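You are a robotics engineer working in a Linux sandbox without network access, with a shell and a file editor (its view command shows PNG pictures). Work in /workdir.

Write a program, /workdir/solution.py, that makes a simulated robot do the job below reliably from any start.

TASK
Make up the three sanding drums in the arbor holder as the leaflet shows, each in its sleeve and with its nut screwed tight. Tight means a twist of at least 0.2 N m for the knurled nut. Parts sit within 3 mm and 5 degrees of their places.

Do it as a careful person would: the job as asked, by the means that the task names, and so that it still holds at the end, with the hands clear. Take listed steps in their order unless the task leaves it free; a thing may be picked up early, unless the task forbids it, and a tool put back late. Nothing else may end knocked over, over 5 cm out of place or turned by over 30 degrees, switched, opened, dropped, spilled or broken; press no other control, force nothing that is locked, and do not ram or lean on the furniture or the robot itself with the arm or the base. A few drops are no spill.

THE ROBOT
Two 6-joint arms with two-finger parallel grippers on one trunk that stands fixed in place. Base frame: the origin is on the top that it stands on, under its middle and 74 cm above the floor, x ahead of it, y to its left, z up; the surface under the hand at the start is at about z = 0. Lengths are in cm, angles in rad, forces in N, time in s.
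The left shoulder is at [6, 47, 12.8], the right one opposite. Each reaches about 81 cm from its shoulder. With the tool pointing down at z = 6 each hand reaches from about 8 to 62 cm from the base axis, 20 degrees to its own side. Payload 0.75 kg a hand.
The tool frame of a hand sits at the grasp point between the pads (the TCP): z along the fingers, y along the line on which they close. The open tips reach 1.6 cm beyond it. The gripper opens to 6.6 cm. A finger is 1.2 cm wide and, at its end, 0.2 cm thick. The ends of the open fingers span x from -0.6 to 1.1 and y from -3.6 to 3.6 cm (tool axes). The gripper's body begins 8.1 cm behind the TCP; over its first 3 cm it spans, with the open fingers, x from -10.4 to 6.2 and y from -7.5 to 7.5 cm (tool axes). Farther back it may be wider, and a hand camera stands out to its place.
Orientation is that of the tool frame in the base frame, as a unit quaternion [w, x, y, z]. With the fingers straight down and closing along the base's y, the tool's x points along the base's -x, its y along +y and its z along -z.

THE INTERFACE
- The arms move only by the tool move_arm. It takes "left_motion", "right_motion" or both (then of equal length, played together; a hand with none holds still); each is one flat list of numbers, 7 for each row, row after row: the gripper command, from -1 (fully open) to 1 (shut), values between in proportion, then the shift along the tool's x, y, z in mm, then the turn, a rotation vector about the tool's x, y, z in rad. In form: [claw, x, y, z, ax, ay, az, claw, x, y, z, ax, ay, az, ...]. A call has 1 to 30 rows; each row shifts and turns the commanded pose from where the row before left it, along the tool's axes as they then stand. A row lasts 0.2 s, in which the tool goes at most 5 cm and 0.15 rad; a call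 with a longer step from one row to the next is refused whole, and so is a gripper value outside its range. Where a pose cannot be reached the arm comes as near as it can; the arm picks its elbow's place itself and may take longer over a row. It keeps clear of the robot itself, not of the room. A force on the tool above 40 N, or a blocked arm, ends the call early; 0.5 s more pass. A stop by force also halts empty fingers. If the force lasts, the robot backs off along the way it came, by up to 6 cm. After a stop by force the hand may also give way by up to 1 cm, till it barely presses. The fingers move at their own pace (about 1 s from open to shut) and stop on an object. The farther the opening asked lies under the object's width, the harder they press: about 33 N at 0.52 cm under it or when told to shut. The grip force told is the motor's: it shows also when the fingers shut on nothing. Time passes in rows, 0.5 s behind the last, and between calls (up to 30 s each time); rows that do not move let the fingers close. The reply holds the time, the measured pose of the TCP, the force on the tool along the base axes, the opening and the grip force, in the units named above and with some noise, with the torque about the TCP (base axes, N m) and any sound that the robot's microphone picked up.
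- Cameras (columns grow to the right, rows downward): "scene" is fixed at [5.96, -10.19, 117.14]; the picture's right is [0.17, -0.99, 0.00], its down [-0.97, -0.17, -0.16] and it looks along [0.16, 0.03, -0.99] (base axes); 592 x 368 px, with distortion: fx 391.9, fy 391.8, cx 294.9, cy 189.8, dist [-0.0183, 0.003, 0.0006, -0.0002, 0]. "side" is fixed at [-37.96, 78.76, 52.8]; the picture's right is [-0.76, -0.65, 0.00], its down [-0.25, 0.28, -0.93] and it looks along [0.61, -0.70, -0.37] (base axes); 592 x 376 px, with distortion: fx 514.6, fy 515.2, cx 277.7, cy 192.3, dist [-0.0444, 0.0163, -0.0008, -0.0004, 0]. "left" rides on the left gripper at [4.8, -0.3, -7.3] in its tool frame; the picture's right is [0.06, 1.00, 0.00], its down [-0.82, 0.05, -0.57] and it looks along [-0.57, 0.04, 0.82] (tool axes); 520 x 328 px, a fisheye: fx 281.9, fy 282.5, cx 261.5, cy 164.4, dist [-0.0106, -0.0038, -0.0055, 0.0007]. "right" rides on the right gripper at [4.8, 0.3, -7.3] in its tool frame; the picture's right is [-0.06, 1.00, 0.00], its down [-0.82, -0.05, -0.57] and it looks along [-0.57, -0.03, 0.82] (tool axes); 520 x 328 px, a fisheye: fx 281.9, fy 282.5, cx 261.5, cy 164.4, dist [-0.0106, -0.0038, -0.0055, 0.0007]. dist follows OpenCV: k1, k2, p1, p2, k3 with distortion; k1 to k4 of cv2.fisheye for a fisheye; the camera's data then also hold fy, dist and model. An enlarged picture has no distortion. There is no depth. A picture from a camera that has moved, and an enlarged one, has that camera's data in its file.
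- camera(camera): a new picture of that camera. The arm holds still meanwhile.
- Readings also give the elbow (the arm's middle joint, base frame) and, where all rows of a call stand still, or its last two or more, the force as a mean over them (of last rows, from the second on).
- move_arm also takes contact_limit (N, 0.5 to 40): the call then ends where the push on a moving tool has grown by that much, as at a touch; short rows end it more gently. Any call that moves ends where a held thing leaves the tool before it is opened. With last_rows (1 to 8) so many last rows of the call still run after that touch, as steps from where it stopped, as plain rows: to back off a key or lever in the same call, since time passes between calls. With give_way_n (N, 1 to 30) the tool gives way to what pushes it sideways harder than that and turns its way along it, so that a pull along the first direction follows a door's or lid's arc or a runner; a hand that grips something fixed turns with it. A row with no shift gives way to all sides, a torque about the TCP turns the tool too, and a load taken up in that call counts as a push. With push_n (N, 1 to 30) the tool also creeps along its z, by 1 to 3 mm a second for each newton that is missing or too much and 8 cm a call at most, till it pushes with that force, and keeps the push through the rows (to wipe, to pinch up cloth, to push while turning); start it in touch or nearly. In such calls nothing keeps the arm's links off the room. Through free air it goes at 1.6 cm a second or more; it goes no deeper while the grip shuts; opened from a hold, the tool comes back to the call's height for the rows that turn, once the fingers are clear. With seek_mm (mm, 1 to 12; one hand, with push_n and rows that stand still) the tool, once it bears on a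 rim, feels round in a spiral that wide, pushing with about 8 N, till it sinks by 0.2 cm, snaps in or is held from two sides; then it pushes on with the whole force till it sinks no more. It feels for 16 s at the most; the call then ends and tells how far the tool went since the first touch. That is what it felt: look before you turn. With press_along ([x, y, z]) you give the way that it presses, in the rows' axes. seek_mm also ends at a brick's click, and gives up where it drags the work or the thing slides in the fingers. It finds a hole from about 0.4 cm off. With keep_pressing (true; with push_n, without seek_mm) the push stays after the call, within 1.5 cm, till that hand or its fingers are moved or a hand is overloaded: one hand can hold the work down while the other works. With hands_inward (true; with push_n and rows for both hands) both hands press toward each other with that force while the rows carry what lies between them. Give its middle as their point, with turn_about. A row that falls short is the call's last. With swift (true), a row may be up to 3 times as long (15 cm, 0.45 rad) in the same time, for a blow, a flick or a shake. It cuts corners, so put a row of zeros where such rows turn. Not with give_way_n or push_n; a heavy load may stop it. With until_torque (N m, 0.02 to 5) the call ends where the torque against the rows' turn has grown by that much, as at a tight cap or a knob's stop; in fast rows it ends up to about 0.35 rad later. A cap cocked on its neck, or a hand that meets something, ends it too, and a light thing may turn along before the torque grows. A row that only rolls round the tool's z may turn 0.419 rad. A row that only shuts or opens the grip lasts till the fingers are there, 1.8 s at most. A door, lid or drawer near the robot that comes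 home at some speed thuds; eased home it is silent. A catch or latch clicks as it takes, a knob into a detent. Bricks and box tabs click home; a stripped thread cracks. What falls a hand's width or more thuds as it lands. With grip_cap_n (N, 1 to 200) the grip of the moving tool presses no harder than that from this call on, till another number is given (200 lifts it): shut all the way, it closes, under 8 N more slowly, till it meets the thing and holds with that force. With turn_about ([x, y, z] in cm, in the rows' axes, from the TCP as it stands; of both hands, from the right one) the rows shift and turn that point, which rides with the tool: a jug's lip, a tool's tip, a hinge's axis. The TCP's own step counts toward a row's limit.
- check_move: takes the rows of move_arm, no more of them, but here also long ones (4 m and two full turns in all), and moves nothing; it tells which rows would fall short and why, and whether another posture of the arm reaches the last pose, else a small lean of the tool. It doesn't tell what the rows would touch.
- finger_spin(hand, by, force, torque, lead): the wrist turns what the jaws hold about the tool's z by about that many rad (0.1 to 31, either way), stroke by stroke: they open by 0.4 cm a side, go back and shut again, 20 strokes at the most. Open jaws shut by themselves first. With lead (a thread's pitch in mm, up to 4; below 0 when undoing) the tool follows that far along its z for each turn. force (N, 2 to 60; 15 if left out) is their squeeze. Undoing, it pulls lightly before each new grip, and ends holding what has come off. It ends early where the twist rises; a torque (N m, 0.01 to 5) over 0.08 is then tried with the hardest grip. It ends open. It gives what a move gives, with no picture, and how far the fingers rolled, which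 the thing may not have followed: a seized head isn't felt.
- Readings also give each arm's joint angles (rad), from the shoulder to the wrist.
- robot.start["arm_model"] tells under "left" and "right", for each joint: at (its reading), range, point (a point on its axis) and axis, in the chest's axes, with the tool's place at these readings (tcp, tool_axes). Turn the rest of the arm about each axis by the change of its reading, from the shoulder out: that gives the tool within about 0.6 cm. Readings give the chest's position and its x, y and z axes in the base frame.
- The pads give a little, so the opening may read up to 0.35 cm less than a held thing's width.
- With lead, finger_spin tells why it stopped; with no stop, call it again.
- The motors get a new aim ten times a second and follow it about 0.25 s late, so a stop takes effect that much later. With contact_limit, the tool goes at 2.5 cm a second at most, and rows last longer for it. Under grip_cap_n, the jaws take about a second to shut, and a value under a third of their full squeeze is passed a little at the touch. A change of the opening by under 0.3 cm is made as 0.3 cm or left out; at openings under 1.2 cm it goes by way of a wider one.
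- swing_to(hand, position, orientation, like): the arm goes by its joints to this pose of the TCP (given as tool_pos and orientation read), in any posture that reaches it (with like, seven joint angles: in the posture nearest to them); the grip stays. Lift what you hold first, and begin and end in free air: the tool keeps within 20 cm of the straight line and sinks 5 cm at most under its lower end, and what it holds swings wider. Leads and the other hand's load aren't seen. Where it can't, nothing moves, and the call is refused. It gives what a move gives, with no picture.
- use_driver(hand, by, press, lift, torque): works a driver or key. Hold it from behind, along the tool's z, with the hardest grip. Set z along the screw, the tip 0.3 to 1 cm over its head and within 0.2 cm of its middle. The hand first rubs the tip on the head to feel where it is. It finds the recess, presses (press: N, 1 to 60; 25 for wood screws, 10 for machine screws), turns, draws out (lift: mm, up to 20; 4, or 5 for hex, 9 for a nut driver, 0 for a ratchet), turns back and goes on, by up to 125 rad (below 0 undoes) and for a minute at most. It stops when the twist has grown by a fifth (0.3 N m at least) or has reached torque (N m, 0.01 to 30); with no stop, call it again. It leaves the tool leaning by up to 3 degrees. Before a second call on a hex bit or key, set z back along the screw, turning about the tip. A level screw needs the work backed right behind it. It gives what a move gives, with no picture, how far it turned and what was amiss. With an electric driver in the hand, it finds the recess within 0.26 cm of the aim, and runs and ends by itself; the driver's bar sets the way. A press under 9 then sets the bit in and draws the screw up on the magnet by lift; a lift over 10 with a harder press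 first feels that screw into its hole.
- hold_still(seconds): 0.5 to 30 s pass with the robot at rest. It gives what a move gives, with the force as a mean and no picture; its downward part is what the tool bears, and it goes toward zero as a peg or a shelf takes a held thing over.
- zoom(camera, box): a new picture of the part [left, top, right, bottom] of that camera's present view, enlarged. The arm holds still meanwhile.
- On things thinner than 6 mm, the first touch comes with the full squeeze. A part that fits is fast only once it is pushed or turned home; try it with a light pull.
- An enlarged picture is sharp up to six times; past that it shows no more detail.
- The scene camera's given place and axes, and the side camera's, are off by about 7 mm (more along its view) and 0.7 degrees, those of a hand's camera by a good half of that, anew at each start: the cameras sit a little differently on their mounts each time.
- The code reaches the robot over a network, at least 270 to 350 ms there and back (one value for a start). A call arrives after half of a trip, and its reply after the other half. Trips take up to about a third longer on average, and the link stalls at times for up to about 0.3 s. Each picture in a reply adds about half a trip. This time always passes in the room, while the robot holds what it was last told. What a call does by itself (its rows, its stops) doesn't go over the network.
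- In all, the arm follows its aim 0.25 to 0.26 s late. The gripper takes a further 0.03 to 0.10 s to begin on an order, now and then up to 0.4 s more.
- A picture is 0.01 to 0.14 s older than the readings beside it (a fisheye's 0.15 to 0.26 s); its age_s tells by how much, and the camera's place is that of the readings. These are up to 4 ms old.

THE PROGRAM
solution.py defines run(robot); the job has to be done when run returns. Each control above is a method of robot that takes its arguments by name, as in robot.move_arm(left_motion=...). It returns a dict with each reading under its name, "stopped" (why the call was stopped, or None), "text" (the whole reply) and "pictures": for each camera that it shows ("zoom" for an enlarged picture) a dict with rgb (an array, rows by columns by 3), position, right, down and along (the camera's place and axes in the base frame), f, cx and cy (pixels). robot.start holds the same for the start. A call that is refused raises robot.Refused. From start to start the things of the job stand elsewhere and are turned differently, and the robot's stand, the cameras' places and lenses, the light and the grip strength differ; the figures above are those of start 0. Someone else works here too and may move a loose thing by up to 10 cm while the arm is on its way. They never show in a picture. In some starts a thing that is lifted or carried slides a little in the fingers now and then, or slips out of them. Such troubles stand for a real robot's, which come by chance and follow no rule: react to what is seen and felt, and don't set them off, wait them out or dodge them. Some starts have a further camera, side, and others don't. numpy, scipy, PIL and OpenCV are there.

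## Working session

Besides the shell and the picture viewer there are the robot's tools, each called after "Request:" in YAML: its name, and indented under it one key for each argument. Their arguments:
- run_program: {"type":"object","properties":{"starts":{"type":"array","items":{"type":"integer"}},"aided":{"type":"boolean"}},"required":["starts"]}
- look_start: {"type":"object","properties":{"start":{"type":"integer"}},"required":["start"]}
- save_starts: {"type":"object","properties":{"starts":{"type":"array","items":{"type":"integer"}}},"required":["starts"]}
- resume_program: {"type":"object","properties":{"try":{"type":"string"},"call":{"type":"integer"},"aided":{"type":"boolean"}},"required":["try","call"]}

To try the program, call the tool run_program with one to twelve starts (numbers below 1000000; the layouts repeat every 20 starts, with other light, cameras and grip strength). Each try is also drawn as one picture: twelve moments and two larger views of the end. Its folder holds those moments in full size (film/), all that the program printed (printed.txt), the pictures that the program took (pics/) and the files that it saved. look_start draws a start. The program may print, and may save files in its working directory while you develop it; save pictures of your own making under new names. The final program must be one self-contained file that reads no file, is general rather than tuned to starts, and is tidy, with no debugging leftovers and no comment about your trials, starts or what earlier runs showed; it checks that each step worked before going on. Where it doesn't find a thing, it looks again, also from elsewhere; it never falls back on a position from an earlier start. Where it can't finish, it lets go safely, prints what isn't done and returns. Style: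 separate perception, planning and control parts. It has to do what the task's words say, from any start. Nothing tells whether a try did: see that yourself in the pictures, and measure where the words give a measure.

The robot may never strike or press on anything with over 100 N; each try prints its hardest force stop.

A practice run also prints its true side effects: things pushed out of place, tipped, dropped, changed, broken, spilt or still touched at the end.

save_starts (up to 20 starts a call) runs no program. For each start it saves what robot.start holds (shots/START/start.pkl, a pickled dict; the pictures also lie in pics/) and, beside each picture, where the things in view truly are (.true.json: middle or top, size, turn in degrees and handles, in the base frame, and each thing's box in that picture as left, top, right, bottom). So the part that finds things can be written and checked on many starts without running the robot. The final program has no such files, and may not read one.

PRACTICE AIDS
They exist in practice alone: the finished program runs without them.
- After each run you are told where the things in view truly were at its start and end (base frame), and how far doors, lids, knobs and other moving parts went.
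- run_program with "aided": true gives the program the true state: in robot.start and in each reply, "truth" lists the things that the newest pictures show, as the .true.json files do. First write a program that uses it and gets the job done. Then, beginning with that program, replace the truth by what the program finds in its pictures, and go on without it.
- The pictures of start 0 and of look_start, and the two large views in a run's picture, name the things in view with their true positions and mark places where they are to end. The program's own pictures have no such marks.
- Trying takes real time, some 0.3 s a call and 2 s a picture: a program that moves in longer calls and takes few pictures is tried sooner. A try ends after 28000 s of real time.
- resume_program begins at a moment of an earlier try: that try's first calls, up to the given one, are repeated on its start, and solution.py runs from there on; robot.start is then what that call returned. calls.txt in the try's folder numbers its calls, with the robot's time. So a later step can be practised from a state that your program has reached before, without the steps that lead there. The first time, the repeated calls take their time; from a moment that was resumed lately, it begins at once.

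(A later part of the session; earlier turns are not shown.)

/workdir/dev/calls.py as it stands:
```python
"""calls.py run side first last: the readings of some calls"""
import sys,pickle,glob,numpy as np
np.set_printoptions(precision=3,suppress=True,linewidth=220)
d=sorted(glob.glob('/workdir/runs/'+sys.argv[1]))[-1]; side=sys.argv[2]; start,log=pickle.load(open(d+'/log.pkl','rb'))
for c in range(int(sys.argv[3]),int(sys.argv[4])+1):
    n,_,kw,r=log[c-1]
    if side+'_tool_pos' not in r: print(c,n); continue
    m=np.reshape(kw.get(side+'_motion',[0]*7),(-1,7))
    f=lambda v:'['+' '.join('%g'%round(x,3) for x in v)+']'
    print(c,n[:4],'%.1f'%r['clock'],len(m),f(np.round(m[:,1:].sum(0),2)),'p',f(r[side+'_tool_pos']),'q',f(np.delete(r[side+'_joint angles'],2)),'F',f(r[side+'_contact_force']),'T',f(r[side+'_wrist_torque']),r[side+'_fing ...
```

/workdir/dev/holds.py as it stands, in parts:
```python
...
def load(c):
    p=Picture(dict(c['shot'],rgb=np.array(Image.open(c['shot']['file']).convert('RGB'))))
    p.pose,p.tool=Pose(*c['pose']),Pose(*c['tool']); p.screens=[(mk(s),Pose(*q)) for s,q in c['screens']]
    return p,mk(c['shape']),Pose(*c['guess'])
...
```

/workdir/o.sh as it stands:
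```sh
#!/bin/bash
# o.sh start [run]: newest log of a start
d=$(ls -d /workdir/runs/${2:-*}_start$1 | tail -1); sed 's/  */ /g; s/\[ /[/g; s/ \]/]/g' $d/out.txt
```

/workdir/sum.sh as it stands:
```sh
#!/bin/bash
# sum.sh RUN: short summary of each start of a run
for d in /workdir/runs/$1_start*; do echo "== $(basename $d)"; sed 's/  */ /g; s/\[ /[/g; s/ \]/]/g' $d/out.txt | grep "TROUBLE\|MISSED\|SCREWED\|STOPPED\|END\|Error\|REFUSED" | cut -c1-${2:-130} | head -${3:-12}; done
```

Request:
run_program:
  starts: [16,19,41,42,46,17,45,47,48,49,50,51]
  aided: true

```text
start 16: the program ran to its end; ended at 1116 s after 479 calls; force stops 0; side effects: none; picture: runs/030_start16/film.png
truly, at the start (base frame, cm): arbor middle [20.5, 17.0, 5.0], turned -90.0 degrees; small rubber drum middle [31.0, 35.6, 2.7], turned 80.0 degrees; small sanding sleeve middle [23.0, -39.1, 2.5], turned -33.0 degrees; arbor middle [20.5, 11.5, 5.0], turned -73.0 degrees; medium rubber drum middle [38.3, 25.0, 2.7], turned 23.0 degrees; medium sanding sleeve middle [21.2, -30.5, 2.5], turned -110.0 degrees; arbor middle [20.5, 6.0, 5.0], turned -56.0 degrees; large rubber drum middle [16.0, 27.4, 2.7], turned 128.0 degrees; large sanding sleeve middle [10.2, -29.8, 2.5], turned 110.0 degrees; knurled nut middle [37.6, -20.1, 0.7], turned -82.0 degrees; knurled nut middle [33.7, -33.6, 0.7], turned -167.0 degrees; knurled nut middle [2.9, -18.9, 0.7], turned -101.0 degrees; leaflet middle [59.9, -1.8, 13.3], turned -95.0 degrees
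truly, at the end (base frame, cm): arbor middle [32.6, 8.5, 5.4], turned -90.0 degrees; small rubber drum middle [31.0, 35.6, 2.7], turned 80.0 degrees; small sanding sleeve middle [23.0, -39.1, 2.5], turned -33.0 degrees; arbor middle [32.6, -1.0, 5.4], turned -90.0 degrees; medium rubber drum middle [38.3, 25.0, 2.7], turned 23.0 degrees; medium sanding sleeve middle [21.2, -30.5, 2.5], turned -110.0 degrees; arbor middle [32.6, -10.5, 5.4], turned -90.0 degrees; large rubber drum middle [34.5, 64.0, 1.2], turned 144.0 degrees; large sanding sleeve middle [10.2, -29.8, 2.5], turned 110.0 degrees; knurled nut middle [37.6, -20.1, 0.7], turned -82.0 degrees; knurled nut middle [33.7, -33.6, 0.7], turned -167.0 degrees; knurled nut middle [2.9, -18.9, 0.7], turned -101.0 degrees; locker door middle [27.0, -91.2, 3.7], turned -93.0 degrees; locker door middle [8.0, -91.2, 3.7], turned -88.0 degrees
Stopped: the large drum is nowhere to be seen.
Not done: the small drum is not fitted, the medium drum is not fitted, the large drum is not fitted, the small sleeve is not fitted, the medium sleeve is not fitted, the large sleeve is not fitted, the small nut is not fitted, the medium nut is not fitted, the large nut is not fitted

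start 19: the program ran to its end; ended at 591 s after 344 calls; force stops 0; side effects: none; picture: runs/030_start19/film.png
truly, at the start (base frame, cm): arbor middle [25.5, 22.0, 5.0], turned -90.0 degrees; small rubber drum middle [22.2, 36.3, 2.7], turned 158.0 degrees; small sanding sleeve middle [32.3, -16.9, 2.5], turned -45.0 degrees; arbor middle [25.5, 16.5, 5.0], turned -73.0 degrees; medium rubber drum middle [43.0, 24.7, 2.7], turned -8.0 degrees; medium sanding sleeve middle [15.5, -20.9, 2.5], turned 113.0 degrees; arbor middle [25.5, 11.0, 5.0], turned -56.0 degrees; large rubber drum middle [38.8, 47.5, 2.7], turned 139.0 degrees; large sanding sleeve middle [44.3, -3.0, 2.5], turned 180.0 degrees; knurled nut middle [30.8, -35.1, 0.7], turned -82.0 degrees; knurled nut middle [25.4, -4.4, 0.7], turned -80.0 degrees; knurled nut middle [40.6, -24.1, 0.7], turned -127.0 degrees; leaflet middle [60.7, 4.4, 13.3], turned -96.0 degrees
truly, at the end (base frame, cm): arbor middle [37.6, -5.5, 5.4], turned -90.0 degrees; small rubber drum middle [37.6, 13.5, 6.2], turned 144.0 degrees; small sanding sleeve middle [37.6, 13.5, 6.2], turned -2.0 degrees; arbor middle [37.6, 13.5, 5.4], turned -91.0 degrees; medium rubber drum middle [37.6, 4.0, 6.2], turned -32.0 degrees; medium sanding sleeve middle [37.5, 3.9, 6.2], turned 102.0 degrees; arbor middle [37.6, 4.0, 5.4], turned -30.0 degrees; large rubber drum middle [37.6, -5.5, 6.2], turned 78.0 degrees; large sanding sleeve middle [44.3, -3.0, 2.5], turned 180.0 degrees; knurled nut middle [30.8, -35.1, 0.7], turned -82.0 degrees; knurled nut middle [25.4, -4.4, 0.7], turned -80.0 degrees; knurled nut middle [40.6, -24.1, 0.7], turned -127.0 degrees; locker door middle [32.0, -86.2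, 3.7], turned -93.0 degrees; locker door middle [13.0, -86.2, 3.7], turned -88.0 degrees
Stopped: the arms have no way to take the large sleeve.
Not done: the large sleeve is not fitted, the small nut is not fitted, the medium nut is not fitted, the large nut is not fitted

start 41: the program ran to its end; ended at 2103 s after 1406 calls; force stops 0; side effects: none; picture: runs/030_start41/film.png
truly, at the start (base frame, cm): arbor middle [25.5, 17.0, 5.0], turned -90.0 degrees; small rubber drum middle [55.0, 28.5, 2.7], turned -80.0 degrees; small sanding sleeve middle [11.8, -21.3, 2.5], turned 37.0 degrees; arbor middle [25.5, 11.5, 5.0], turned -73.0 degrees; medium rubber drum middle [40.4, 26.4, 2.7], turned 144.0 degrees; medium sanding sleeve middle [51.0, -4.7, 2.5], turned -12.0 degrees; arbor middle [25.5, 6.0, 5.0], turned -56.0 degrees; large rubber drum middle [11.5, 10.8, 2.7], turned 90.0 degrees; large sanding sleeve middle [24.3, -7.1, 2.5], turned -40.0 degrees; knurled nut middle [34.1, 25.0, 0.7], turned 107.0 degrees; knurled nut middle [32.0, -18.9, 0.7], turned -166.0 degrees; knurled nut middle [25.9, -24.4, 0.7], turned 162.0 degrees; leaflet middle [65.9, -0.8, 13.3], turned -91.0 degrees
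truly, at the end (base frame, cm): arbor middle [37.6, 8.5, 5.4], turned -91.0 degrees; small rubber drum middle [37.6, 8.5, 6.2], turned -113.0 degrees; small sanding sleeve middle [37.5, 8.5, 6.2], turned 25.0 degrees; arbor middle [37.6, -1.0, 5.4], turned -33.0 degrees; medium rubber drum middle [37.6, -1.0, 6.1], turned 110.0 degrees; medium sanding sleeve middle [37.7, -1.0, 6.2], turned -9.0 degrees; arbor middle [37.6, -10.5, 5.4], turned -95.0 degrees; large rubber drum middle [37.6, -10.5, 6.1], turned -101.0 degrees; large sanding sleeve middle [37.7, -10.5, 6.2], turned -65.0 degrees; knurled nut middle [37.6, 8.5, 9.5], turned 98.0 degrees; knurled nut middle [37.6, -10.5, 9.5], turned -158.0 degrees; knurled nut middle [37.6, -1.0, 9.5], turned 160.0 degrees; locker door middle [32.0, -91.2, 3.7], turned -93.0 degrees; locker door middle [13.0, -91.2, 3.7], turned -88.0 degrees
The three sanding drums are made up.

start 42: the program ran to its end; ended at 2412 s after 1605 calls; force stops 0; side effects: none; picture: runs/030_start42/film.png
truly, at the start (base frame, cm): arbor middle [15.5, 12.0, 5.0], turned -90.0 degrees; small rubber drum middle [33.3, 13.5, 2.7], turned -2.0 degrees; small sanding sleeve middle [24.6, -29.0, 2.5], turned -120.0 degrees; arbor middle [15.5, 6.5, 5.0], turned -73.0 degrees; medium rubber drum middle [9.7, -7.7, 2.7], turned 91.0 degrees; medium sanding sleeve middle [2.4, -24.4, 2.5], turned -137.0 degrees; arbor middle [15.5, 1.0, 5.0], turned -56.0 degrees; large rubber drum middle [29.0, 20.5, 2.7], turned -39.0 degrees; large sanding sleeve middle [37.7, -17.5, 2.5], turned -156.0 degrees; knurled nut middle [40.8, -3.8, 0.7], turned -115.0 degrees; knurled nut middle [33.0, -24.8, 0.7], turned -144.0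 degrees; knurled nut middle [19.4, -7.6, 0.7], turned 42.0 degrees; leaflet middle [54.5, -10.5, 13.3], turned -90.0 degrees
truly, at the end (base frame, cm): arbor middle [27.6, 3.5, 5.4], turned -149.0 degrees; small rubber drum middle [27.6, 3.5, 6.1], turned -81.0 degrees; small sanding sleeve middle [27.5, 3.5, 6.2], turned -166.0 degrees; arbor middle [27.6, -6.0, 5.4], turned -95.0 degrees; medium rubber drum middle [27.7, -6.0, 6.1], turned 63.0 degrees; medium sanding sleeve middle [27.6, -6.0, 6.2], turned 174.0 degrees; arbor middle [27.6, -15.5, 5.4], turned -94.0 degrees; large rubber drum middle [27.6, -15.5, 6.1], turned -102.0 degrees; large sanding sleeve middle [27.6, -15.5, 6.2], turned -136.0 degrees; knurled nut middle [27.6, -6.0, 9.5], turned 157.0 degrees; knurled nut middle [27.6, 3.5, 9.5], turned 136.0 degrees; knurled nut middle [27.6, -15.5, 9.5], turned -71.0 degrees; locker door middle [22.0, -96.2, 3.7], turned -93.0 degrees
The three sanding drums are made up.

start 46: the program ran to its end; ended at 1829 s after 1185 calls; force stops 0; side effects: none; picture: runs/030_start46/film.png
truly, at the start (base frame, cm): arbor middle [15.5, 22.0, 5.0], turned -90.0 degrees; small rubber drum middle [33.8, 24.9, 2.7], turned -153.0 degrees; small sanding sleeve middle [6.1, 7.3, 2.5], turned -178.0 degrees; arbor middle [15.5, 16.5, 5.0], turned -73.0 degrees; medium rubber drum middle [33.0, 35.0, 2.7], turned -95.0 degrees; medium sanding sleeve middle [35.2, 0.4, 2.5], turned 33.0 degrees; arbor middle [15.5, 11.0, 5.0], turned -56.0 degrees; large rubber drum middle [23.6, 26.2, 2.7], turned 89.0 degrees; large sanding sleeve middle [12.6, -27.0, 2.5], turned 71.0 degrees; knurled nut middle [31.2, -18.9, 0.7], turned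 -60.0 degrees; knurled nut middle [17.9, 1.4, 0.7], turned 103.0 degrees; knurled nut middle [27.0, -28.0, 0.7], turned 19.0 degrees; leaflet middle [51.8, 2.1, 13.3], turned -89.0 degrees
truly, at the end (base frame, cm): arbor middle [27.6, 13.5, 5.4], turned -153.0 degrees; small rubber drum middle [27.6, 13.5, 6.1], turned -63.0 degrees; small sanding sleeve middle [27.6, 13.4, 6.2], turned -153.0 degrees; arbor middle [27.6, -5.5, 5.4], turned 151.0 degrees; medium rubber drum middle [27.6, 4.0, 6.2], turned -143.0 degrees; medium sanding sleeve middle [27.6, 3.9, 6.2], turned 127.0 degrees; arbor middle [27.6, 4.0, 5.4], turned -98.0 degrees; large rubber drum middle [27.6, -5.5, 6.1], turned -52.0 degrees; large sanding sleeve middle [27.6, -5.5, 6.2], turned -47.0 degrees; knurled nut middle [27.6, 4.0, 9.5], turned -50.0 degrees; knurled nut middle [27.6, 13.5, 9.5], turned 136.0 degrees; knurled nut middle [27.6, -5.5, 9.5], turned -102.0 degrees; locker door middle [22.0, -86.2, 3.7], turned -93.0 degrees; locker door middle [3.0, -86.2, 3.7], turned -88.0 degrees; stile middle [38.0, -95.9, 0.9], turned 2.0 degrees
The three sanding drums are made up.

start 17: the program ran to its end; ended at 2296 s after 1489 calls; force stops 0; side effects: none; picture: runs/030_start17/film.png
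truly, at the start (base frame, cm): arbor middle [25.5, 12.0, 5.0], turned -90.0 degrees; small rubber drum middle [42.2, 20.2, 2.7], turned 102.0 degrees; small sanding sleeve middle [25.4, -26.6, 2.5], turned 1.0 degrees; arbor middle [25.5, 6.5, 5.0], turned -73.0 degrees; medium rubber drum middle [19.6, 22.7, 2.7], turned 103.0 degrees; medium sanding sleeve middle [32.1, -47.0, 2.5], turned 43.0 degrees; arbor middle [25.5, 1.0, 5.0], turned -56.0 degrees; large rubber drum middle [27.5, -15.0, 2.7], turned -94.0 degrees; large sanding sleeve middle [48.4, -8.9, 2.5], turned 109.0 degrees; knurled nut middle [15.6, -3.5, 0.7], turned 84.0 degrees; knurled nut middle [21.1, -5.6, 0.7], turned -91.0 degrees; knurled nut middle [36.0, -36.4, 0.7], turned -23.0 degrees; leaflet middle [64.6, -2.3, 13.3], turned -91.0 degrees
truly, at the end (base frame, cm): arbor middle [37.6, 3.5, 5.4], turned -95.0 degrees; small rubber drum middle [37.6, 3.5, 6.1], turned 77.0 degrees; small sanding sleeve middle [37.7, 3.5, 6.2], turned -17.0 degrees; arbor middle [37.6, -6.0, 5.4], turned -96.0 degrees; medium rubber drum middle [37.6, -6.0, 6.1], turned 63.0 degrees; medium sanding sleeve middle [37.7, -6.0, 6.2], turned 81.0 degrees; arbor middle [37.6, -15.5, 5.4], turned -96.0 degrees; large rubber drum middle [37.6, -15.5, 6.2], turned -115.0 degrees; large sanding sleeve middle [37.6, -15.5, 6.2], turned 121.0 degrees; knurled nut middle [37.6, 3.5, 9.5], turned 100.0 degrees; knurled nut middle [37.6, -15.5, 9.5], turned -124.0 degrees; knurled nut middle [37.6, -6.0, 9.5], turned -5.0 degrees; locker door middle [32.0, -96.2, 3.7], turned -93.0 degrees; locker door middle [13.0, -96.2, 3.7], turned -88.0 degrees
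The three sanding drums are made up.

start 45: the program ran to its end; ended at 1584 s after 1065 calls; force stops 0; side effects: none; picture: runs/030_start45/film.png
truly, at the start (base frame, cm): arbor middle [10.5, 22.0, 5.0], turned -90.0 degrees; small rubber drum middle [9.9, 30.8, 2.7], turned -27.0 degrees; small sanding sleeve middle [33.1, -4.3, 2.5], turned 14.0 degrees; arbor middle [10.5, 16.5, 5.0], turned -73.0 degrees; medium rubber drum middle [30.4, 25.0, 2.7], turned -165.0 degrees; medium sanding sleeve middle [7.2, -8.3, 2.5], turned -84.0 degrees; arbor middle [10.5, 11.0, 5.0], turned -56.0 degrees; large rubber drum middle [34.9, 12.6, 2.7], turned -67.0 degrees; large sanding sleeve middle [11.6, 0.8, 2.5], turned 143.0 degrees; knurled nut middle [16.4, 27.5, 0.7], turned -37.0 degrees; knurled nut middle [27.5, -14.5, 0.7], turned -32.0 degrees; knurled nut middle [25.3, -23.8, 0.7], turned 42.0 degrees
truly, at the end (base frame, cm): arbor middle [22.6, 13.5, 5.4], turned -94.0 degrees; small rubber drum middle [22.6, 13.5, 6.2], turned -151.0 degrees; small sanding sleeve middle [22.5, 13.6, 6.2], turned 28.0 degrees; arbor middle [22.6, 4.0, 5.4], turned -37.0 degrees; medium rubber drum middle [22.6, 4.0, 6.2], turned 155.0 degrees; medium sanding sleeve middle [22.6, 4.0, 6.2], turned 5.0 degrees; arbor middle [22.6, -5.5, 5.4], turned -92.0 degrees; large rubber drum middle [22.6, -5.5, 6.1], turned -150.0 degrees; large sanding sleeve middle [22.5, -5.5, 6.2], turned 132.0 degrees; knurled nut middle [22.6, 13.5, 9.5], turned -43.0 degrees; knurled nut middle [22.6, -5.5, 9.5], turned -109.0 degrees; knurled nut middle [22.6, 4.0, 9.5], turned 42.0 degrees; locker door middle [17.0, -86.2, 3.7], turned -93.0 degrees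; stile middle [33.0, -95.9, 0.9], turned 1.0 degrees
The three sanding drums are made up.

start 47: the program ran to its end; ended at 1711 s after 1193 calls; force stops 0; side effects: none; picture: runs/030_start47/film.png
truly, at the start (base frame, cm): arbor middle [15.5, 12.0, 5.0], turned -90.0 degrees; small rubber drum middle [34.0, 12.8, 2.7], turned -78.0 degrees; small sanding sleeve middle [35.2, -31.4, 2.5], turned 167.0 degrees; arbor middle [15.5, 6.5, 5.0], turned -73.0 degrees; medium rubber drum middle [45.5, 25.1, 2.7], turned -43.0 degrees; medium sanding sleeve middle [26.3, -29.9, 2.5], turned 51.0 degrees; arbor middle [15.5, 1.0, 5.0], turned -56.0 degrees; large rubber drum middle [43.2, 13.0, 2.7], turned -76.0 degrees; large sanding sleeve middle [16.8, -32.7, 2.5], turned 176.0 degrees; knurled nut middle [15.2, -6.7, 0.7], turned -120.0 degrees; knurled nut middle [37.0, 1.9, 0.7], turned -3.0 degrees; knurled nut middle [22.7, -44.3, 0.7], turned 34.0 degrees; leaflet middle [53.4, -16.7, 13.3], turned -83.0 degrees
truly, at the end (base frame, cm): arbor middle [27.6, -6.0, 5.4], turned 30.0 degrees; small rubber drum middle [27.6, 3.5, 6.1], turned 156.0 degrees; small sanding sleeve middle [27.6, 3.5, 6.2], turned 88.0 degrees; arbor middle [27.6, 3.5, 5.4], turned 149.0 degrees; medium rubber drum middle [27.6, -6.0, 6.1], turned 36.0 degrees; medium sanding sleeve middle [27.7, -6.0, 6.2], turned -169.0 degrees; arbor middle [27.6, -15.5, 5.4], turned 85.0 degrees; large rubber drum middle [27.6, -15.5, 6.1], turned 24.0 degrees; large sanding sleeve middle [27.7, -15.5, 6.2], turned -11.0 degrees; knurled nut middle [27.6, 3.5, 9.5], turned 124.0 degrees; knurled nut middle [27.6, -6.0, 9.5], turned 132.0 degrees; knurled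 nut middle [27.6, -15.5, 9.5], turned -157.0 degrees; locker door middle [22.0, -96.2, 3.7], turned -93.0 degrees
The three sanding drums are made up.

start 48: the program ran to its end; ended at 2163 s after 1473 calls; force stops 0; side effects: none; picture: runs/030_start48/film.png
truly, at the start (base frame, cm): arbor middle [25.5, 22.0, 5.0], turned -90.0 degrees; small rubber drum middle [44.8, 22.4, 2.7], turned -55.0 degrees; small sanding sleeve middle [25.9, -10.5, 2.5], turned 34.0 degrees; arbor middle [25.5, 16.5, 5.0], turned -73.0 degrees; medium rubber drum middle [30.4, 28.7, 2.7], turned 170.0 degrees; medium sanding sleeve middle [48.5, -22.3, 2.5], turned -151.0 degrees; arbor middle [25.5, 11.0, 5.0], turned -56.0 degrees; large rubber drum middle [25.0, 42.2, 2.7], turned -44.0 degrees; large sanding sleeve middle [46.7, -41.4, 2.5], turned 141.0 degrees; knurled nut middle [32.7, -23.4, 0.7], turned -87.0 degrees; knurled nut middle [47.7, 13.2, 0.7], turned 80.0 degrees; knurled nut middle [50.8, -30.6, 0.7], turned 11.0 degrees; leaflet middle [64.7, 2.6, 13.3], turned -93.0 degrees
truly, at the end (base frame, cm): arbor middle [37.6, 13.5, 5.4], turned -152.0 degrees; small rubber drum middle [37.6, 13.5, 6.1], turned -138.0 degrees; small sanding sleeve middle [37.6, 13.6, 6.2], turned -4.0 degrees; arbor middle [37.6, 4.0, 5.4], turned -32.0 degrees; medium rubber drum middle [37.6, 4.0, 6.1], turned 145.0 degrees; medium sanding sleeve middle [37.6, 4.0, 6.2], turned -132.0 degrees; arbor middle [37.6, -5.5, 5.4], turned -93.0 degrees; large rubber drum middle [37.6, -5.5, 6.1], turned 123.0 degrees; large sanding sleeve middle [37.6, -5.5, 6.2], turned -159.0 degrees; knurled nut middle [37.6, 13.5, 9.5], turned -95.0 degrees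; knurled nut middle [37.6, 4.0, 9.5], turned 52.0 degrees; knurled nut middle [37.6, -5.5, 9.5], turned 32.0 degrees; locker door middle [32.0, -86.2, 3.7], turned -93.0 degrees; locker door middle [13.0, -86.2, 3.7], turned -88.0 degrees
The three sanding drums are made up.

start 49: the program ran to its end; ended at 1845 s after 1232 calls; force stops 0; side effects: none; picture: runs/030_start49/film.png
truly, at the start (base frame, cm): arbor middle [20.5, 27.0, 5.0], turned -90.0 degrees; small rubber drum middle [42.5, 32.6, 2.7], turned 113.0 degrees; small sanding sleeve middle [27.3, -13.0, 2.5], turned 18.0 degrees; arbor middle [20.5, 21.5, 5.0], turned -73.0 degrees; medium rubber drum middle [25.6, 39.3, 2.7], turned 72.0 degrees; medium sanding sleeve middle [33.3, -31.7, 2.5], turned -51.0 degrees; arbor middle [20.5, 16.0, 5.0], turned -56.0 degrees; large rubber drum middle [44.4, 6.5, 2.7], turned 151.0 degrees; large sanding sleeve middle [36.1, -18.8, 2.5], turned 154.0 degrees; knurled nut middle [24.2, -22.3, 0.7], turned 41.0 degrees; knurled nut middle [16.0, -12.1, 0.7], turned -99.0 degrees; knurled nut middle [20.2, 9.8, 0.7], turned 16.0 degrees; leaflet middle [60.4, 7.2, 13.3], turned -87.0 degrees
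truly, at the end (base frame, cm): arbor middle [32.6, 18.5, 5.4], turned -156.0 degrees; small rubber drum middle [32.6, 18.5, 6.1], turned 22.0 degrees; small sanding sleeve middle [32.6, 18.4, 6.2], turned -33.0 degrees; arbor middle [32.6, 9.0, 5.4], turned -34.0 degrees; medium rubber drum middle [32.6, 9.0, 6.2], turned -142.0 degrees; medium sanding sleeve middle [32.6, 9.0, 6.2], turned -23.0 degrees; arbor middle [32.6, -0.5, 5.4], turned -94.0 degrees; large rubber drum middle [32.6, -0.5, 6.1], turned 64.0 degrees; large sanding sleeve middle [32.5, -0.5, 6.2], turned 100.0 degrees; knurled nut middle [32.6, 18.5, 9.5], turned 26.0 degrees; knurled nut middle [32.6, -0.5, 9.5], turned 172.0 degrees; knurled nut middle [32.6, 9.0, 9.5], turned 22.0 degrees; locker door middle [27.0, -81.2, 3.7], turned -93.0 degrees; locker door middle [8.0, -81.2, 3.7], turned -88.0 degrees; stile middle [43.0, -90.9, 0.9], turned 1.0 degrees
The three sanding drums are made up.

start 50: the program ran to its end; ended at 1729 s after 1120 calls; force stops 0; side effects: none; picture: runs/030_start50/film.png
truly, at the start (base frame, cm): arbor middle [15.5, 12.0, 5.0], turned -90.0 degrees; small rubber drum middle [40.9, 9.0, 2.7], turned 59.0 degrees; small sanding sleeve middle [0.2, -17.5, 2.5], turned 19.0 degrees; arbor middle [15.5, 6.5, 5.0], turned -73.0 degrees; medium rubber drum middle [33.1, 20.7, 2.7], turned 34.0 degrees; medium sanding sleeve middle [15.7, -36.3, 2.5], turned 43.0 degrees; arbor middle [15.5, 1.0, 5.0], turned -56.0 degrees; large rubber drum middle [38.1, -5.5, 2.7], turned -81.0 degrees; large sanding sleeve middle [29.1, -26.2, 2.5], turned -132.0 degrees; knurled nut middle [38.3, -13.8, 0.7], turned 104.0 degrees; knurled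 nut middle [44.1, -32.7, 0.7], turned 112.0 degrees; knurled nut middle [36.3, -38.2, 0.7], turned 57.0 degrees; leaflet middle [55.8, -6.1, 13.3], turned -90.0 degrees
truly, at the end (base frame, cm): arbor middle [27.6, -6.0, 5.4], turned -94.0 degrees; small rubber drum middle [27.6, 3.5, 6.2], turned 33.0 degrees; small sanding sleeve middle [27.6, 3.5, 6.2], turned -26.0 degrees; arbor middle [27.6, 3.5, 5.4], turned -36.0 degrees; medium rubber drum middle [27.6, -6.0, 6.1], turned 7.0 degrees; medium sanding sleeve middle [27.6, -6.0, 6.2], turned -165.0 degrees; arbor middle [27.6, -15.5, 5.4], turned -92.0 degrees; large rubber drum middle [27.6, -15.5, 6.1], turned -120.0 degrees; large sanding sleeve middle [27.5, -15.5, 6.2], turned -123.0 degrees; knurled nut middle [27.6, 3.5, 9.5], turned 119.0 degrees; knurled nut middle [27.6, -6.0, 9.5], turned 165.0 degrees; knurled nut middle [27.6, -15.5, 9.5], turned 84.0 degrees; locker door middle [22.0, -96.2, 3.7], turned -93.0 degrees
The three sanding drums are made up.

start 51: the program ran to its end; ended at 1745 s after 1141 calls; force stops 1, the hardest at 40 N; side effects: none; picture: runs/030_start51/film.png
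truly, at the start (base frame, cm): arbor middle [25.5, 17.0, 5.0], turned -90.0 degrees; small rubber drum middle [24.1, 28.0, 2.7], turned -58.0 degrees; small sanding sleeve middle [47.9, -9.5, 2.5], turned 2.0 degrees; arbor middle [25.5, 11.5, 5.0], turned -73.0 degrees; medium rubber drum middle [49.4, 6.1, 2.7], turned -117.0 degrees; medium sanding sleeve middle [25.1, -10.1, 2.5], turned 30.0 degrees; arbor middle [25.5, 6.0, 5.0], turned -56.0 degrees; large rubber drum middle [54.3, 25.3, 2.7], turned 91.0 degrees; large sanding sleeve middle [12.7, -15.7, 2.5], turned 64.0 degrees; knurled nut middle [19.6, -3.5, 0.7], turned 114.0 degrees; knurled nut middle [45.5, -0.6, 0.7], turned -147.0 degrees; knurled nut middle [33.8, -36.3, 0.7], turned -6.0 degrees; leaflet middle [64.2, -3.5, 13.3], turned -89.0 degrees
truly, at the end (base frame, cm): arbor middle [37.6, 8.5, 5.4], turned -90.0 degrees; small rubber drum middle [37.6, 8.5, 6.2], turned -63.0 degrees; small sanding sleeve middle [37.7, 8.5, 6.2], turned -40.0 degrees; arbor middle [37.6, -1.0, 5.4], turned -147.0 degrees; medium rubber drum middle [37.6, -1.0, 6.1], turned 118.0 degrees; medium sanding sleeve middle [37.5, -1.1, 6.2], turned -37.0 degrees; arbor middle [37.6, -10.5, 5.4], turned 153.0 degrees; large rubber drum middle [37.6, -10.5, 6.1], turned -62.0 degrees; large sanding sleeve middle [37.5, -10.6, 6.2], turned -85.0 degrees; knurled nut middle [22.3, -3.1, 0.7], turned 40.0 degrees; knurled nut middle [37.6, -10.5, 9.5], turned 78.0 degrees; knurled nut middle [37.6, -1.0, 9.5], turned -39.0 degrees; locker door middle [32.0, -91.2, 3.7], turned -93.0 degrees; locker door middle [13.0, -91.2, 3.7], turned -88.0 degrees
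Stopped: the arms have no way to take the nut.
Not done: the small nut is not fitted
```

```bash
cd /workdir && ./sum.sh 030 150 14
```

```text
== 030_start16
[171 316s] STOPPED move_arm stopped in row 11 (left hand): the held thing left the tool; the commanded pose is now the measured one
[172 316s] TROUBLE the left arm was stopped on its way
[479 1116s] END real 952.223 cpu 189.542
== 030_start17
[164 312s] TROUBLE the medium drum is not where it was
[709 1128s] SCREWED [0.2 0.21 0.21 0.21 0.22 0.23 0.24 0.29] [0.07 0.09 0.09]
[1033 1613s] SCREWED [0.18 0.19 0.2 0.21 0.22 0.23 0.25 0.25] [0.01 0. -0.01]
[1322 2042s] SCREWED [0.17 0.17 0.18 0.19 0.19 0.19 0.2 0.24] [-0.08 -0.03 -0.05]
[1322 2042s] TROUBLE the large nut does not screw home
[1487 2289s] SCREWED [0.18 0.21 0.21 0.22 0.24 0.25 0.26 0.36] [-0.04 -0.04 -0.03]
[1489 2296s] END real 2392.906 cpu 121.061
== 030_start19
[344 591s] END real 631.694 cpu 62.263
== 030_start41
[269 475s] STOPPED move_arm stopped in row 1 (right hand): the held thing left the tool; the commanded pose is now the measured one
[283 497s] TROUBLE the right arm was stopped
[781 1208s] SCREWED [0.15 0.17 0.17 0.18 0.22 0.22 0.22 0.23] [-0.06 -0.06 -0.07]
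[1103 1661s] SCREWED [0.17 0.17 0.18 0.18 0.19 0.19 0.22 0.23] [-0.09 -0.11 -0.1]
[1404 2096s] SCREWED [0.14 0.16 0.17 0.17 0.18 0.18 0.23 0.26] [0.05 0.04 -0.]
[1406 2102s] END real 2223.465 cpu 126.241
== 030_start42
[421 709s] MISSED 0.465
[432 722s] MISSED 0.431
[447 741s] MISSED 0.450
[461 757s] MISSED 0.464
[754 1188s] SCREWED [0.17 0.17 0.18 0.18 0.19 0.19 0.21 0.28] [0.07 0.05 0.05]
[754 1188s] TROUBLE the small nut does not screw home
[1058 1636s] SCREWED [0.19 0.2 0.2 0.21 0.23 0.23 0.26 0.28] [-0. 0.02 -0.]
[1360 2061s] SCREWED [0.2 0.21 0.22 0.23 0.24 0.24 0.26 0.28] [-0.05 -0.05 -0.05]
[1602 2402s] SCREWED [0.03 0.17 0.19 0.19 0.2 0.22 0.23 0.23] [-0.03 -0.03 0.]
[1605 2412s] END real 2591.907 cpu 134.525
== 030_start45
[552 854s] SCREWED [0.25 0.35 0.37] [0.09 0.1 0.12]
[849 1282s] SCREWED [0.18 0.22 0.24 0.25 0.27 0.27 0.27 0.28] [0.04 0.02 0.01]
[1063 1576s] SCREWED [0.3 0.31 0.34] [-0.1 -0.04 -0.07]
[1065 1584s] END real 1815.214 cpu 112.819
== 030_start46
[587 952s] SCREWED [0.24 0.29 0.34] [0.03 0.01 0.02]
[813 1286s] SCREWED [0.25 0.26 0.29 0.31] [0.11 0.09 0.1]
[818 1297s] TROUBLE the nut is not where it was
[1183 1821s] SCREWED [0.19 0.24 0.24 0.25 0.25 0.26 0.28 0.29] [-0.11 -0.08 -0.1]
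[1185 1829s] END real 2001.286 cpu 125.912
== 030_start47
[631 951s] SCREWED [0.26 0.27 0.29 0.29] [0.14 0.07 0.13]
[937 1370s] SCREWED [0.23 0.24 0.25 0.25 0.25 0.26 0.26 0.28] [0.01 0.02 0.04]
[1190 1703s] SCREWED [0.18 0.26 0.32 0.34] [-0.04 -0.03 -0.04]
[1193 1711s] END real 1982.284 cpu 114.172
== 030_start48
[669 1022s] SCREWED [0.15 0.17 0.17 0.18 0.19 0.19 0.19 0.2] [0.07 0.08 0.06]
[669 1022s] TROUBLE the medium nut does not screw home
[974 1452s] SCREWED [0.19 0.21 0.21 0.21 0.23 0.23 0.24 0.25] [-0.07 -0.06 -0.08]
[1314 1930s] SCREWED [0.18 0.25 0.26 0.26 0.28 0.28 0.28 0.32] [-0.01 -0.01 0.02]
[1471 2156s] SCREWED [0.17 0.18 0.21 0.21 0.22 0.23 0.26 0.26] [0.06 0.09 0.03]
[1473 2163s] END real 2306.286 cpu 123.206
== 030_start49
[406 650s] STOPPED move_arm stopped in row 1 (left hand): the held thing left the tool; the commanded pose is now the measured one
[407 650s] TROUBLE the left arm was stopped on its way
[684 1046s] SCREWED [0.2 0.23 0.23 0.27 0.29 0.35] [-0. 0. 0.]
[997 1495s] SCREWED [0.21 0.22 0.22 0.22 0.23 0.27 0.28 0.31] [0.01 0. 0.01]
[1230 1840s] SCREWED [0.2 0.29 0.3] [0.04 -0.01 0.03]
[1232 1845s] END real 2068.632 cpu 130.214
== 030_start50
[217 398s] MISSED 6.552
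[604 973s] SCREWED [0.2 0.28 0.29 0.29] [0.1 0.1 0.1]
[805 1262s] SCREWED [0.32 0.33 0.44] [-0.03 -0.02 -0.02]
[1118 1721s] SCREWED [0.24 0.24 0.25 0.25 0.25 0.25 0.27 0.3] [-0.08 -0.05 -0.05]
[1120 1729s] END real 1888.086 cpu 104.906
== 030_start51
[231 404s] STOPPED move_arm stopped in row 1 (left hand): the force on the tool passed its limit at 40 N (the readings are from after the stop); the c
[402 660s] STOPPED move_arm stopped in row 5 (right hand): the held thing left the tool; the commanded pose is now the measured one
[403 660s] TROUBLE the right arm was stopped
[761 1168s] SCREWED [0.2 0.21 0.23 0.24 0.25 0.26 0.27 0.28] [-0.06 -0.08 -0.09]
[773 1192s] STOPPED move_arm stopped in row 5 (right hand): the held thing left the tool; the commanded pose is now the measured one
[774 1192s] TROUBLE the right arm was stopped on its way
[1139 1732s] SCREWED [0.22 0.22 0.23 0.25 0.26 0.26 0.27 0.33] [-0.06 -0.04 -0.05]
[1141 1745s] END real 1883.845 cpu 135.686
```

```bash
cd /workdir && ./o.sh 16 030 | grep -v "lower\|settle" | awk -F'[[ ]' '$2>=158 && $2<=215' | cut -c1-220 | head -30; python3 dev/calls.py 030_start16 left 165 175 | cut -c1-170; cat > dev/where.py <<'E'
import pickle,sys,glob
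d=glob.glob('/workdir/runs/'+sys.argv[1])[0]; s,log=pickle.load(open(d+'/log.pkl','rb'))
a,b=int(sys.argv[3]),int(sys.argv[4]); last=None
for k in range(a,min(b,len(log))):
    ts=[(t['name'][:14],[round(x,1) for x in t['centre']],round(t.get('tilt',0))) for t in log[k][3].get('truth') or [] if sys.argv[2] in t['name']]
    if ts and ts!=last: print(k+1,log[k][3].get('clock'),ts); last=ts
E
python3 dev/where.py 030_start16 "large rubber" 160 479 | head -20
```

```text
[160 297s] sight large drum <[15.01 27.19 0.05] tilt 0.1 yaw 0> moved [-0.04 0. 0.04] 460 534
[163 300s] sight large drum <[14.99 27.18 0.05] tilt 0.1 yaw 0> moved [-0.02 -0.01 -0.] 409 462
[168 309s] gap 4.700 width 5.000
[170 311s] hold large drum [0.2 -0.29 0.19 -0.22 -0.01 -0.] 429 485 0.885 gap 4.700
[171 316s] STOPPED move_arm stopped in row 11 (left hand): the held thing left the tool; the commanded pose is now the measured one
[172 316s] TROUBLE the left arm was stopped on its way
[190 328s] strays [[31.0, 14.0], [31.0, 14.0], [31.0, -17.0], [31.0, 14.0], [31.0, 14.0], [12.0, -49.0], [31.0, -17.0]]
[192 340s] berthed large drum <[31.27 -10.75 3.5] tilt 0.2 yaw -1> 0.000
[192 340s] resting drum <[31.4 12.77 2.48] tilt 85.9 yaw 178> 0.457
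[192 340s] resting drum <[28.75 13.9 -0.04] tilt 1.0 yaw 2> 0.188
[192 340s] resting drum <[28.88 13.41 5.29] tilt 1.0 yaw 0> 0.275
[196 353s] berthed large drum <[31.33 -10.85 3.05] tilt 3.2 yaw -1> 0.147
[196 353s] resting drum <[29.05 -15.03 2.75] tilt 83.8 yaw -91> 0.480
[196 353s] resting drum <[31.31 -17.93 0.18] tilt 0.6 yaw 0> 0.179
[196 353s] resting drum <[28.77 -15.01 5.26] tilt 0.1 yaw -2> 0.226
[198 360s] berthed large drum <[31.16 -10.65 4.72] tilt 0.5 yaw -1> 0.113
[198 360s] resting drum <[25.76 -15.47 3.] tilt 88.8 yaw -1> 0.408
[198 360s] resting drum <[31.78 -15.32 0.29] tilt 0.3 yaw -0> 0.277
[198 360s] resting drum <[28.69 -16.01 5.18] tilt 1.1 yaw -2> 0.289
[200 369s] berthed large drum <[31.27 -10.75 3.5] tilt 0.2 yaw -1> 0.000
[204 379s] berthed large drum <[31.3 -10.75 4.42] tilt 0.3 yaw -1> 0.018
[206 383s] berthed large drum <[31.27 -10.75 3.5] tilt 0.2 yaw -1> 0.000
[208 386s] berthed large drum <[31.27 -10.75 3.5] tilt 0.2 yaw -1> 0.000
[210 390s] berthed large drum <[31.56 -10.7 3.24] tilt 1.2 yaw -1> 0.044
[210 390s] resting drum <[31.77 12.45 2.43] tilt 86.4 yaw 174> 0.387
[210 390s] resting drum <[29.42 16.17 0.1] tilt 0.2 yaw -0> 0.075
[210 390s] resting drum <[29.43 12.93 5.43] tilt 0.4 yaw -0> 0.223
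[212 396s] berthed large drum <[31.27 -10.75 3.5] tilt 0.2 yaw -1> 0.000
[214 400s] berthed large drum <[31.27 -10.75 3.5] tilt 0.2 yaw -1> 0.000
165 move 304.6 1 [4.54 0.25 -0.49 -0 -0 -0] p [15.81 27.35 3.68] q [0.791 -0.003 2.367 0.387 1.136 -2.532] F [-2 0.7 1.3] T [0.02 0.03 0.02] 6.59 0.1 
166 move 305.8 1 [1.47 -0.32 -1.02 -0 0 -0] p [15.83 27.4 3.59] q [0.789 0.002 2.367 0.387 1.136 -2.538] F [-1.4 1.7 0.2] T [0 0 0.09] 6.59 0.0 
167 move 306.9 1 [0.42 0.91 -4.13 -0.01 0.01 -0.01] p [16.08 27.43 3.76] q [0.782 -0.003 2.363 0.382 1.14 -2.534] F [0.4 -0.2 -2.2] T [0.03 0.01 -0.06] 6.59 0.1 
168 move 309.4 3 [0 0 0 0 0 0] p [16.19 27.41 3.78] q [0.778 -0.005 2.361 0.382 1.138 -2.531] F [0.8 -0.9 -0.4] T [0.09 0.04 -0.03] 4.7 9.5 
169 move 311.0 4 [-13.66 0.57 -30.27 -0.01 0.01 -0] p [16.19 27.67 6.71] q [0.775 -0.089 2.33 0.361 1.243 -2.491] F [0 0.4 -3.6] T [-0.08 -0.04 0.01] 4.7 9.2 
170 zoom
171 move 316.4 25 [-191.93 266.13 -53.72 -0.59 -0.01 -1.83] p [24.44 16.78 20.16] q [0.894 0.009 1.669 0.229 1.515 -1.63] F [0.9 -0.6 0.6] T [0.01 0.08 0.01] 1.52 0.2 sto
172 camera
173 move 318.0 1 [0 0 0 0 0 0] p [24.41 16.77 20.16] q [0.894 0.007 1.669 0.23 1.515 -1.63] F [1 0.4 -0.8] T [-0.02 -0.06 0.04] 0.0 19.7 
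174 move 319.3 1 [0 0 0 0 0 0] p [24.47 16.86 20.15] q [0.894 0.007 1.669 0.227 1.515 -1.63] F [0.5 -0.6 0.4] T [-0.01 -0.1 0.03] 1.81 0.0 
175 swin 320.4 1 [0 0 0 0 0 0] p [24.48 16.84 20.16] q [0.894 0.007 1.669 0.227 1.515 -1.63] F [-0.9 0.1 -0.6] T [-0.02 0.05 0] 1.81 0.0 
161 299.2 [('large rubber d', [16.0, 27.4, 2.7], 0)]
168 309.4 [('large rubber d', [16.0, 27.3, 2.7], 0)]
169 311.0 [('large rubber d', [16.0, 27.6, 5.6], 0)]
171 316.4 [('large rubber d', [34.5, 64.0, 1.2], 50)]
```

```bash
cd /workdir && ./o.sh 51 030 | grep -v "lower\|settle" | awk -F'[[ ]' '($2>=395 && $2<=440) || ($2>=762 && $2<=800)' | cut -c1-200 | head -60; python3 dev/calls.py 030_start51 right 770 776 | cut -c1-170
```

```text
[401 658s] gap 2.490 width 2.600
[402 660s] STOPPED move_arm stopped in row 5 (right hand): the held thing left the tool; the commanded pose is now the measured one
[403 660s] TROUBLE the right arm was stopped
[422 674s] strays [[15.0, 48.0], [36.0, -17.0], [36.0, 14.0], [19.0, -4.0], [-9.0, -18.0], [-9.0, 16.0], [36.0, -17.0]]
[424 688s] berthed nut <[37.22 7.88 9.55] tilt 0.1 yaw 0> 0.000
[424 688s] berthed nut <[37.19 -1.59 9.57] tilt 0.0 yaw 0> 0.000
[424 688s] berthed nut <[37.24 -11.03 9.5] tilt 0.1 yaw 0> 0.000
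[424 688s] resting nut <[19.62 -2.69 0.96] tilt 88.9 yaw -111> 0.477
[424 688s] resting nut <[19.29 -3.57 0.01] tilt 0.2 yaw 0> 0.689
[424 688s] resting nut <[19.3 -3.52 1.45] tilt 0.0 yaw 0> 0.542
[424 688s] found nut <[19.29 -3.56 -0.01] tilt 0.0 yaw -0> 0.735
[424 688s] ===== nut medium right 0.000 0.662
[427 701s] sight nut <[33.44 -36.9 -0.01] tilt 0.1 yaw 0> moved [0.01 0.13 0.03] 201 230
[430 705s] sight nut <[33.44 -36.9 -0.02] tilt 0.1 yaw -0> moved [-0. -0. -0.01] 200 230
[434 712s] gap 2.520 width 2.600
[436 714s] hold nut [-0.37 0.28 0.21 0.07 0.26 0.] 175 178 0.983 gap 2.520
[438 720s] hold nut [-0.05 0.07 0.05 0.11 0.14 -0.] 172 178 0.966 gap 2.520
[439 720s] holder 0.067 [-0.45 -0.01 0.07 0.03 -0.04 0.02] 90 90
[764 1176s] sight nut <[19.25 -3.62 0.18] tilt 0.1 yaw 0> moved [-0.04 -0.06 0.19] 191 229
[767 1180s] sight nut <[19.25 -3.62 0.12] tilt 0.2 yaw 0> moved [-0. 0. -0.06] 200 229
[770 1186s] gap 2.460 width 2.600
[772 1189s] hold nut [-0.17 0.2 -0.86 -0.02 0.37 0.] 160 164 0.976 gap 2.460
[773 1192s] STOPPED move_arm stopped in row 5 (right hand): the held thing left the tool; the commanded pose is now the measured one
[774 1192s] TROUBLE the right arm was stopped on its way
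[792 1203s] strays [[15.0, 48.0], [23.0, -4.0], [36.0, -17.0], [36.0, 14.0], [22.0, -4.0], [-9.0, -17.0], [-9.0, 16.0], [36.0, -17.0]]
[794 1216s] berthed nut <[37.22 7.88 9.55] tilt 0.1 yaw 0> 0.000
[794 1216s] berthed nut <[37.24 -11.03 9.5] tilt 0.1 yaw 0> 0.000
[794 1216s] resting nut <[22.2 -2.84 0.89] tilt 89.1 yaw -113> 0.557
[794 1216s] resting nut <[21.86 -3.68 -0.1] tilt 0.9 yaw 4> 0.739
[794 1216s] resting nut <[21.89 -3.57 1.24] tilt 0.6 yaw 1> 0.861
[794 1216s] found nut <[21.89 -3.57 1.24] tilt 0.6 yaw 1> 0.861
[794 1216s] ===== nut <[13. 6. 0.] tilt 0.0 yaw -0> left 0.400 4.795
[799 1237s] sight nut <[45.13 -1.23 0.04] tilt 0.1 yaw 0> moved [-0.01 -0.01 0.03] 195 234
770 move 1186.4 3 [0 0 0 0 0 0] p [19.17 -1.97 1.71] q [1.3 0.51 1.562 -0.037 1.033 0.047] F [0 0.1 6.3] T [-0.09 0.08 0] 2.46 18.5 
771 move 1188.6 6 [-9.84 -1.23 -45.58 0 -0.04 0] p [19.17 -1.99 4.82] q [1.3 0.461 1.532 -0.037 1.107 0.047] F [-0.8 -0.7 -3.4] T [0.06 -0.02 -0.04] 2.46 18.7 
772 zoom
773 move 1191.7 15 [-23 -203.32 -68.21 0.04 0.04 0.44] p [19.27 -1.78 13.48] q [1.302 0.38 1.358 -0.037 1.36 0.054] F [-0.2 -0.7 -2.1] T [0.04 -0.02 0.02] 0.0 1.0 stopped
774 camera
775 move 1193.2 1 [0 0 0 0 0 0] p [19.28 -1.73 13.48] q [1.302 0.38 1.358 -0.037 1.358 0.054] F [1.1 1.9 0.1] T [-0.08 -0.04 0] 0.0 14.4 
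776 move 1194.7 1 [0 0 0 0 0 0] p [19.26 -1.83 13.48] q [1.3 0.38 1.358 -0.037 1.363 0.054] F [-1.7 -2.4 -0.4] T [0.05 0.01 -0.02] 1.8 0.0 
```

```bash
cd /workdir && python3 dev/where.py 030_start51 "nut" 770 800 | cut -c1-250| head; ./o.sh 41 030 | grep -v "lower\|settle" | awk -F'[[ ]' '($2>=262 && $2<=310)' | cut -c1-200 | head -30; ./o.sh 49 030 | grep -v "lower\|settle" | awk -F'[[ ]' '($2>=402 && $2<=430)' | cut -c1-200 | head -20; ls runs/030_start16/ | head -3;  ls runs/030_start51/v79* runs/030_start16/v17*
```

```text
771 1188.6 [('knurled nut', [19.5, -3.0, 3.8], 0), ('knurled nut', [45.5, -0.6, 0.7], 0), ('knurled nut', [37.6, -1.0, 9.5], 0)]
773 1191.7 [('knurled nut', [22.3, -3.1, 0.7], 180), ('knurled nut', [45.5, -0.6, 0.7], 0), ('knurled nut', [37.6, -1.0, 9.5], 0)]
[269 475s] STOPPED move_arm stopped in row 1 (right hand): the held thing left the tool; the commanded pose is now the measured one
[283 497s] TROUBLE the right arm was stopped
[302 514s] strays [[13.0, 10.0], [-8.0, -6.0], [11.0, 8.0], [13.0, 10.0], [38.0, -18.0], [-8.0, -8.0], [11.0, 8.0], [38.0, -18.0]]
[304 525s] berthed large drum <[38.54 -11.4 3.54] tilt 0.1 yaw -0> 0.000
[304 525s] resting drum <[15.38 9.26 2.68] tilt 87.4 yaw -172> 0.353
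[304 525s] resting drum <[12.65 9.96 0.17] tilt 0.2 yaw -2> 0.841
[304 525s] resting drum <[12.69 10.33 5.26] tilt 1.4 yaw -4> 0.359
[304 525s] found large drum <[12.65 9.9 0.03] tilt 0.1 yaw 0> 0.846
[304 525s] ===== large drum large right 0.350 0.302
[310 543s] sight large drum <[12.58 9.96 -0.05] tilt 0.1 yaw 0> moved [-0.07 0.06 -0.08] 488 543
[402 645s] gap 2.510 width 2.600
[404 647s] hold nut [-2.93 0.93 -3.95 0.15 -15.73 0.] 73 178 0.410 gap 2.180
[405 647s] hold nut [0.11 1.59 -29.31 0.15 -6.69 0.] 129 215 0.600 gap 2.180
[406 650s] STOPPED move_arm stopped in row 1 (left hand): the held thing left the tool; the commanded pose is now the measured one
[407 650s] TROUBLE the left arm was stopped on its way
[426 663s] strays [[21.0, 8.0], [32.0, -9.0], [20.0, 8.0], [32.0, -9.0], [68.0, -58.0], [54.0, -58.0], [34.0, -57.0]]
[428 675s] berthed nut <[32.52 16.05 9.51] tilt 0.1 yaw -1> 0.000
[428 675s] berthed nut <[32.38 6.61 9.53] tilt 0.0 yaw -1> 0.000
[428 675s] berthed nut <[32.27 -2.97 9.5] tilt 0.0 yaw -1> 0.000
[428 675s] resting nut <[20.48 6.65 0.95] tilt 88.8 yaw 112> 0.447
[428 675s] resting nut <[20.17 7.47 -0.16] tilt 0.1 yaw -2> 0.765
[428 675s] resting nut <[20.15 7.49 1.41] tilt 0.2 yaw 0> 0.545
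[428 675s] found nut <[20.16 7.48 -0.1] tilt 0.0 yaw 0> 0.770
[428 675s] ===== nut medium left 0.000 1.231
calls.txt
film
film.png
runs/030_start16/v170_046_hold.jpg
runs/030_start16/v172_047_trouble.jpg
runs/030_start51/v794_126_search.jpg
runs/030_start51/v799_127_sight.jpg
```

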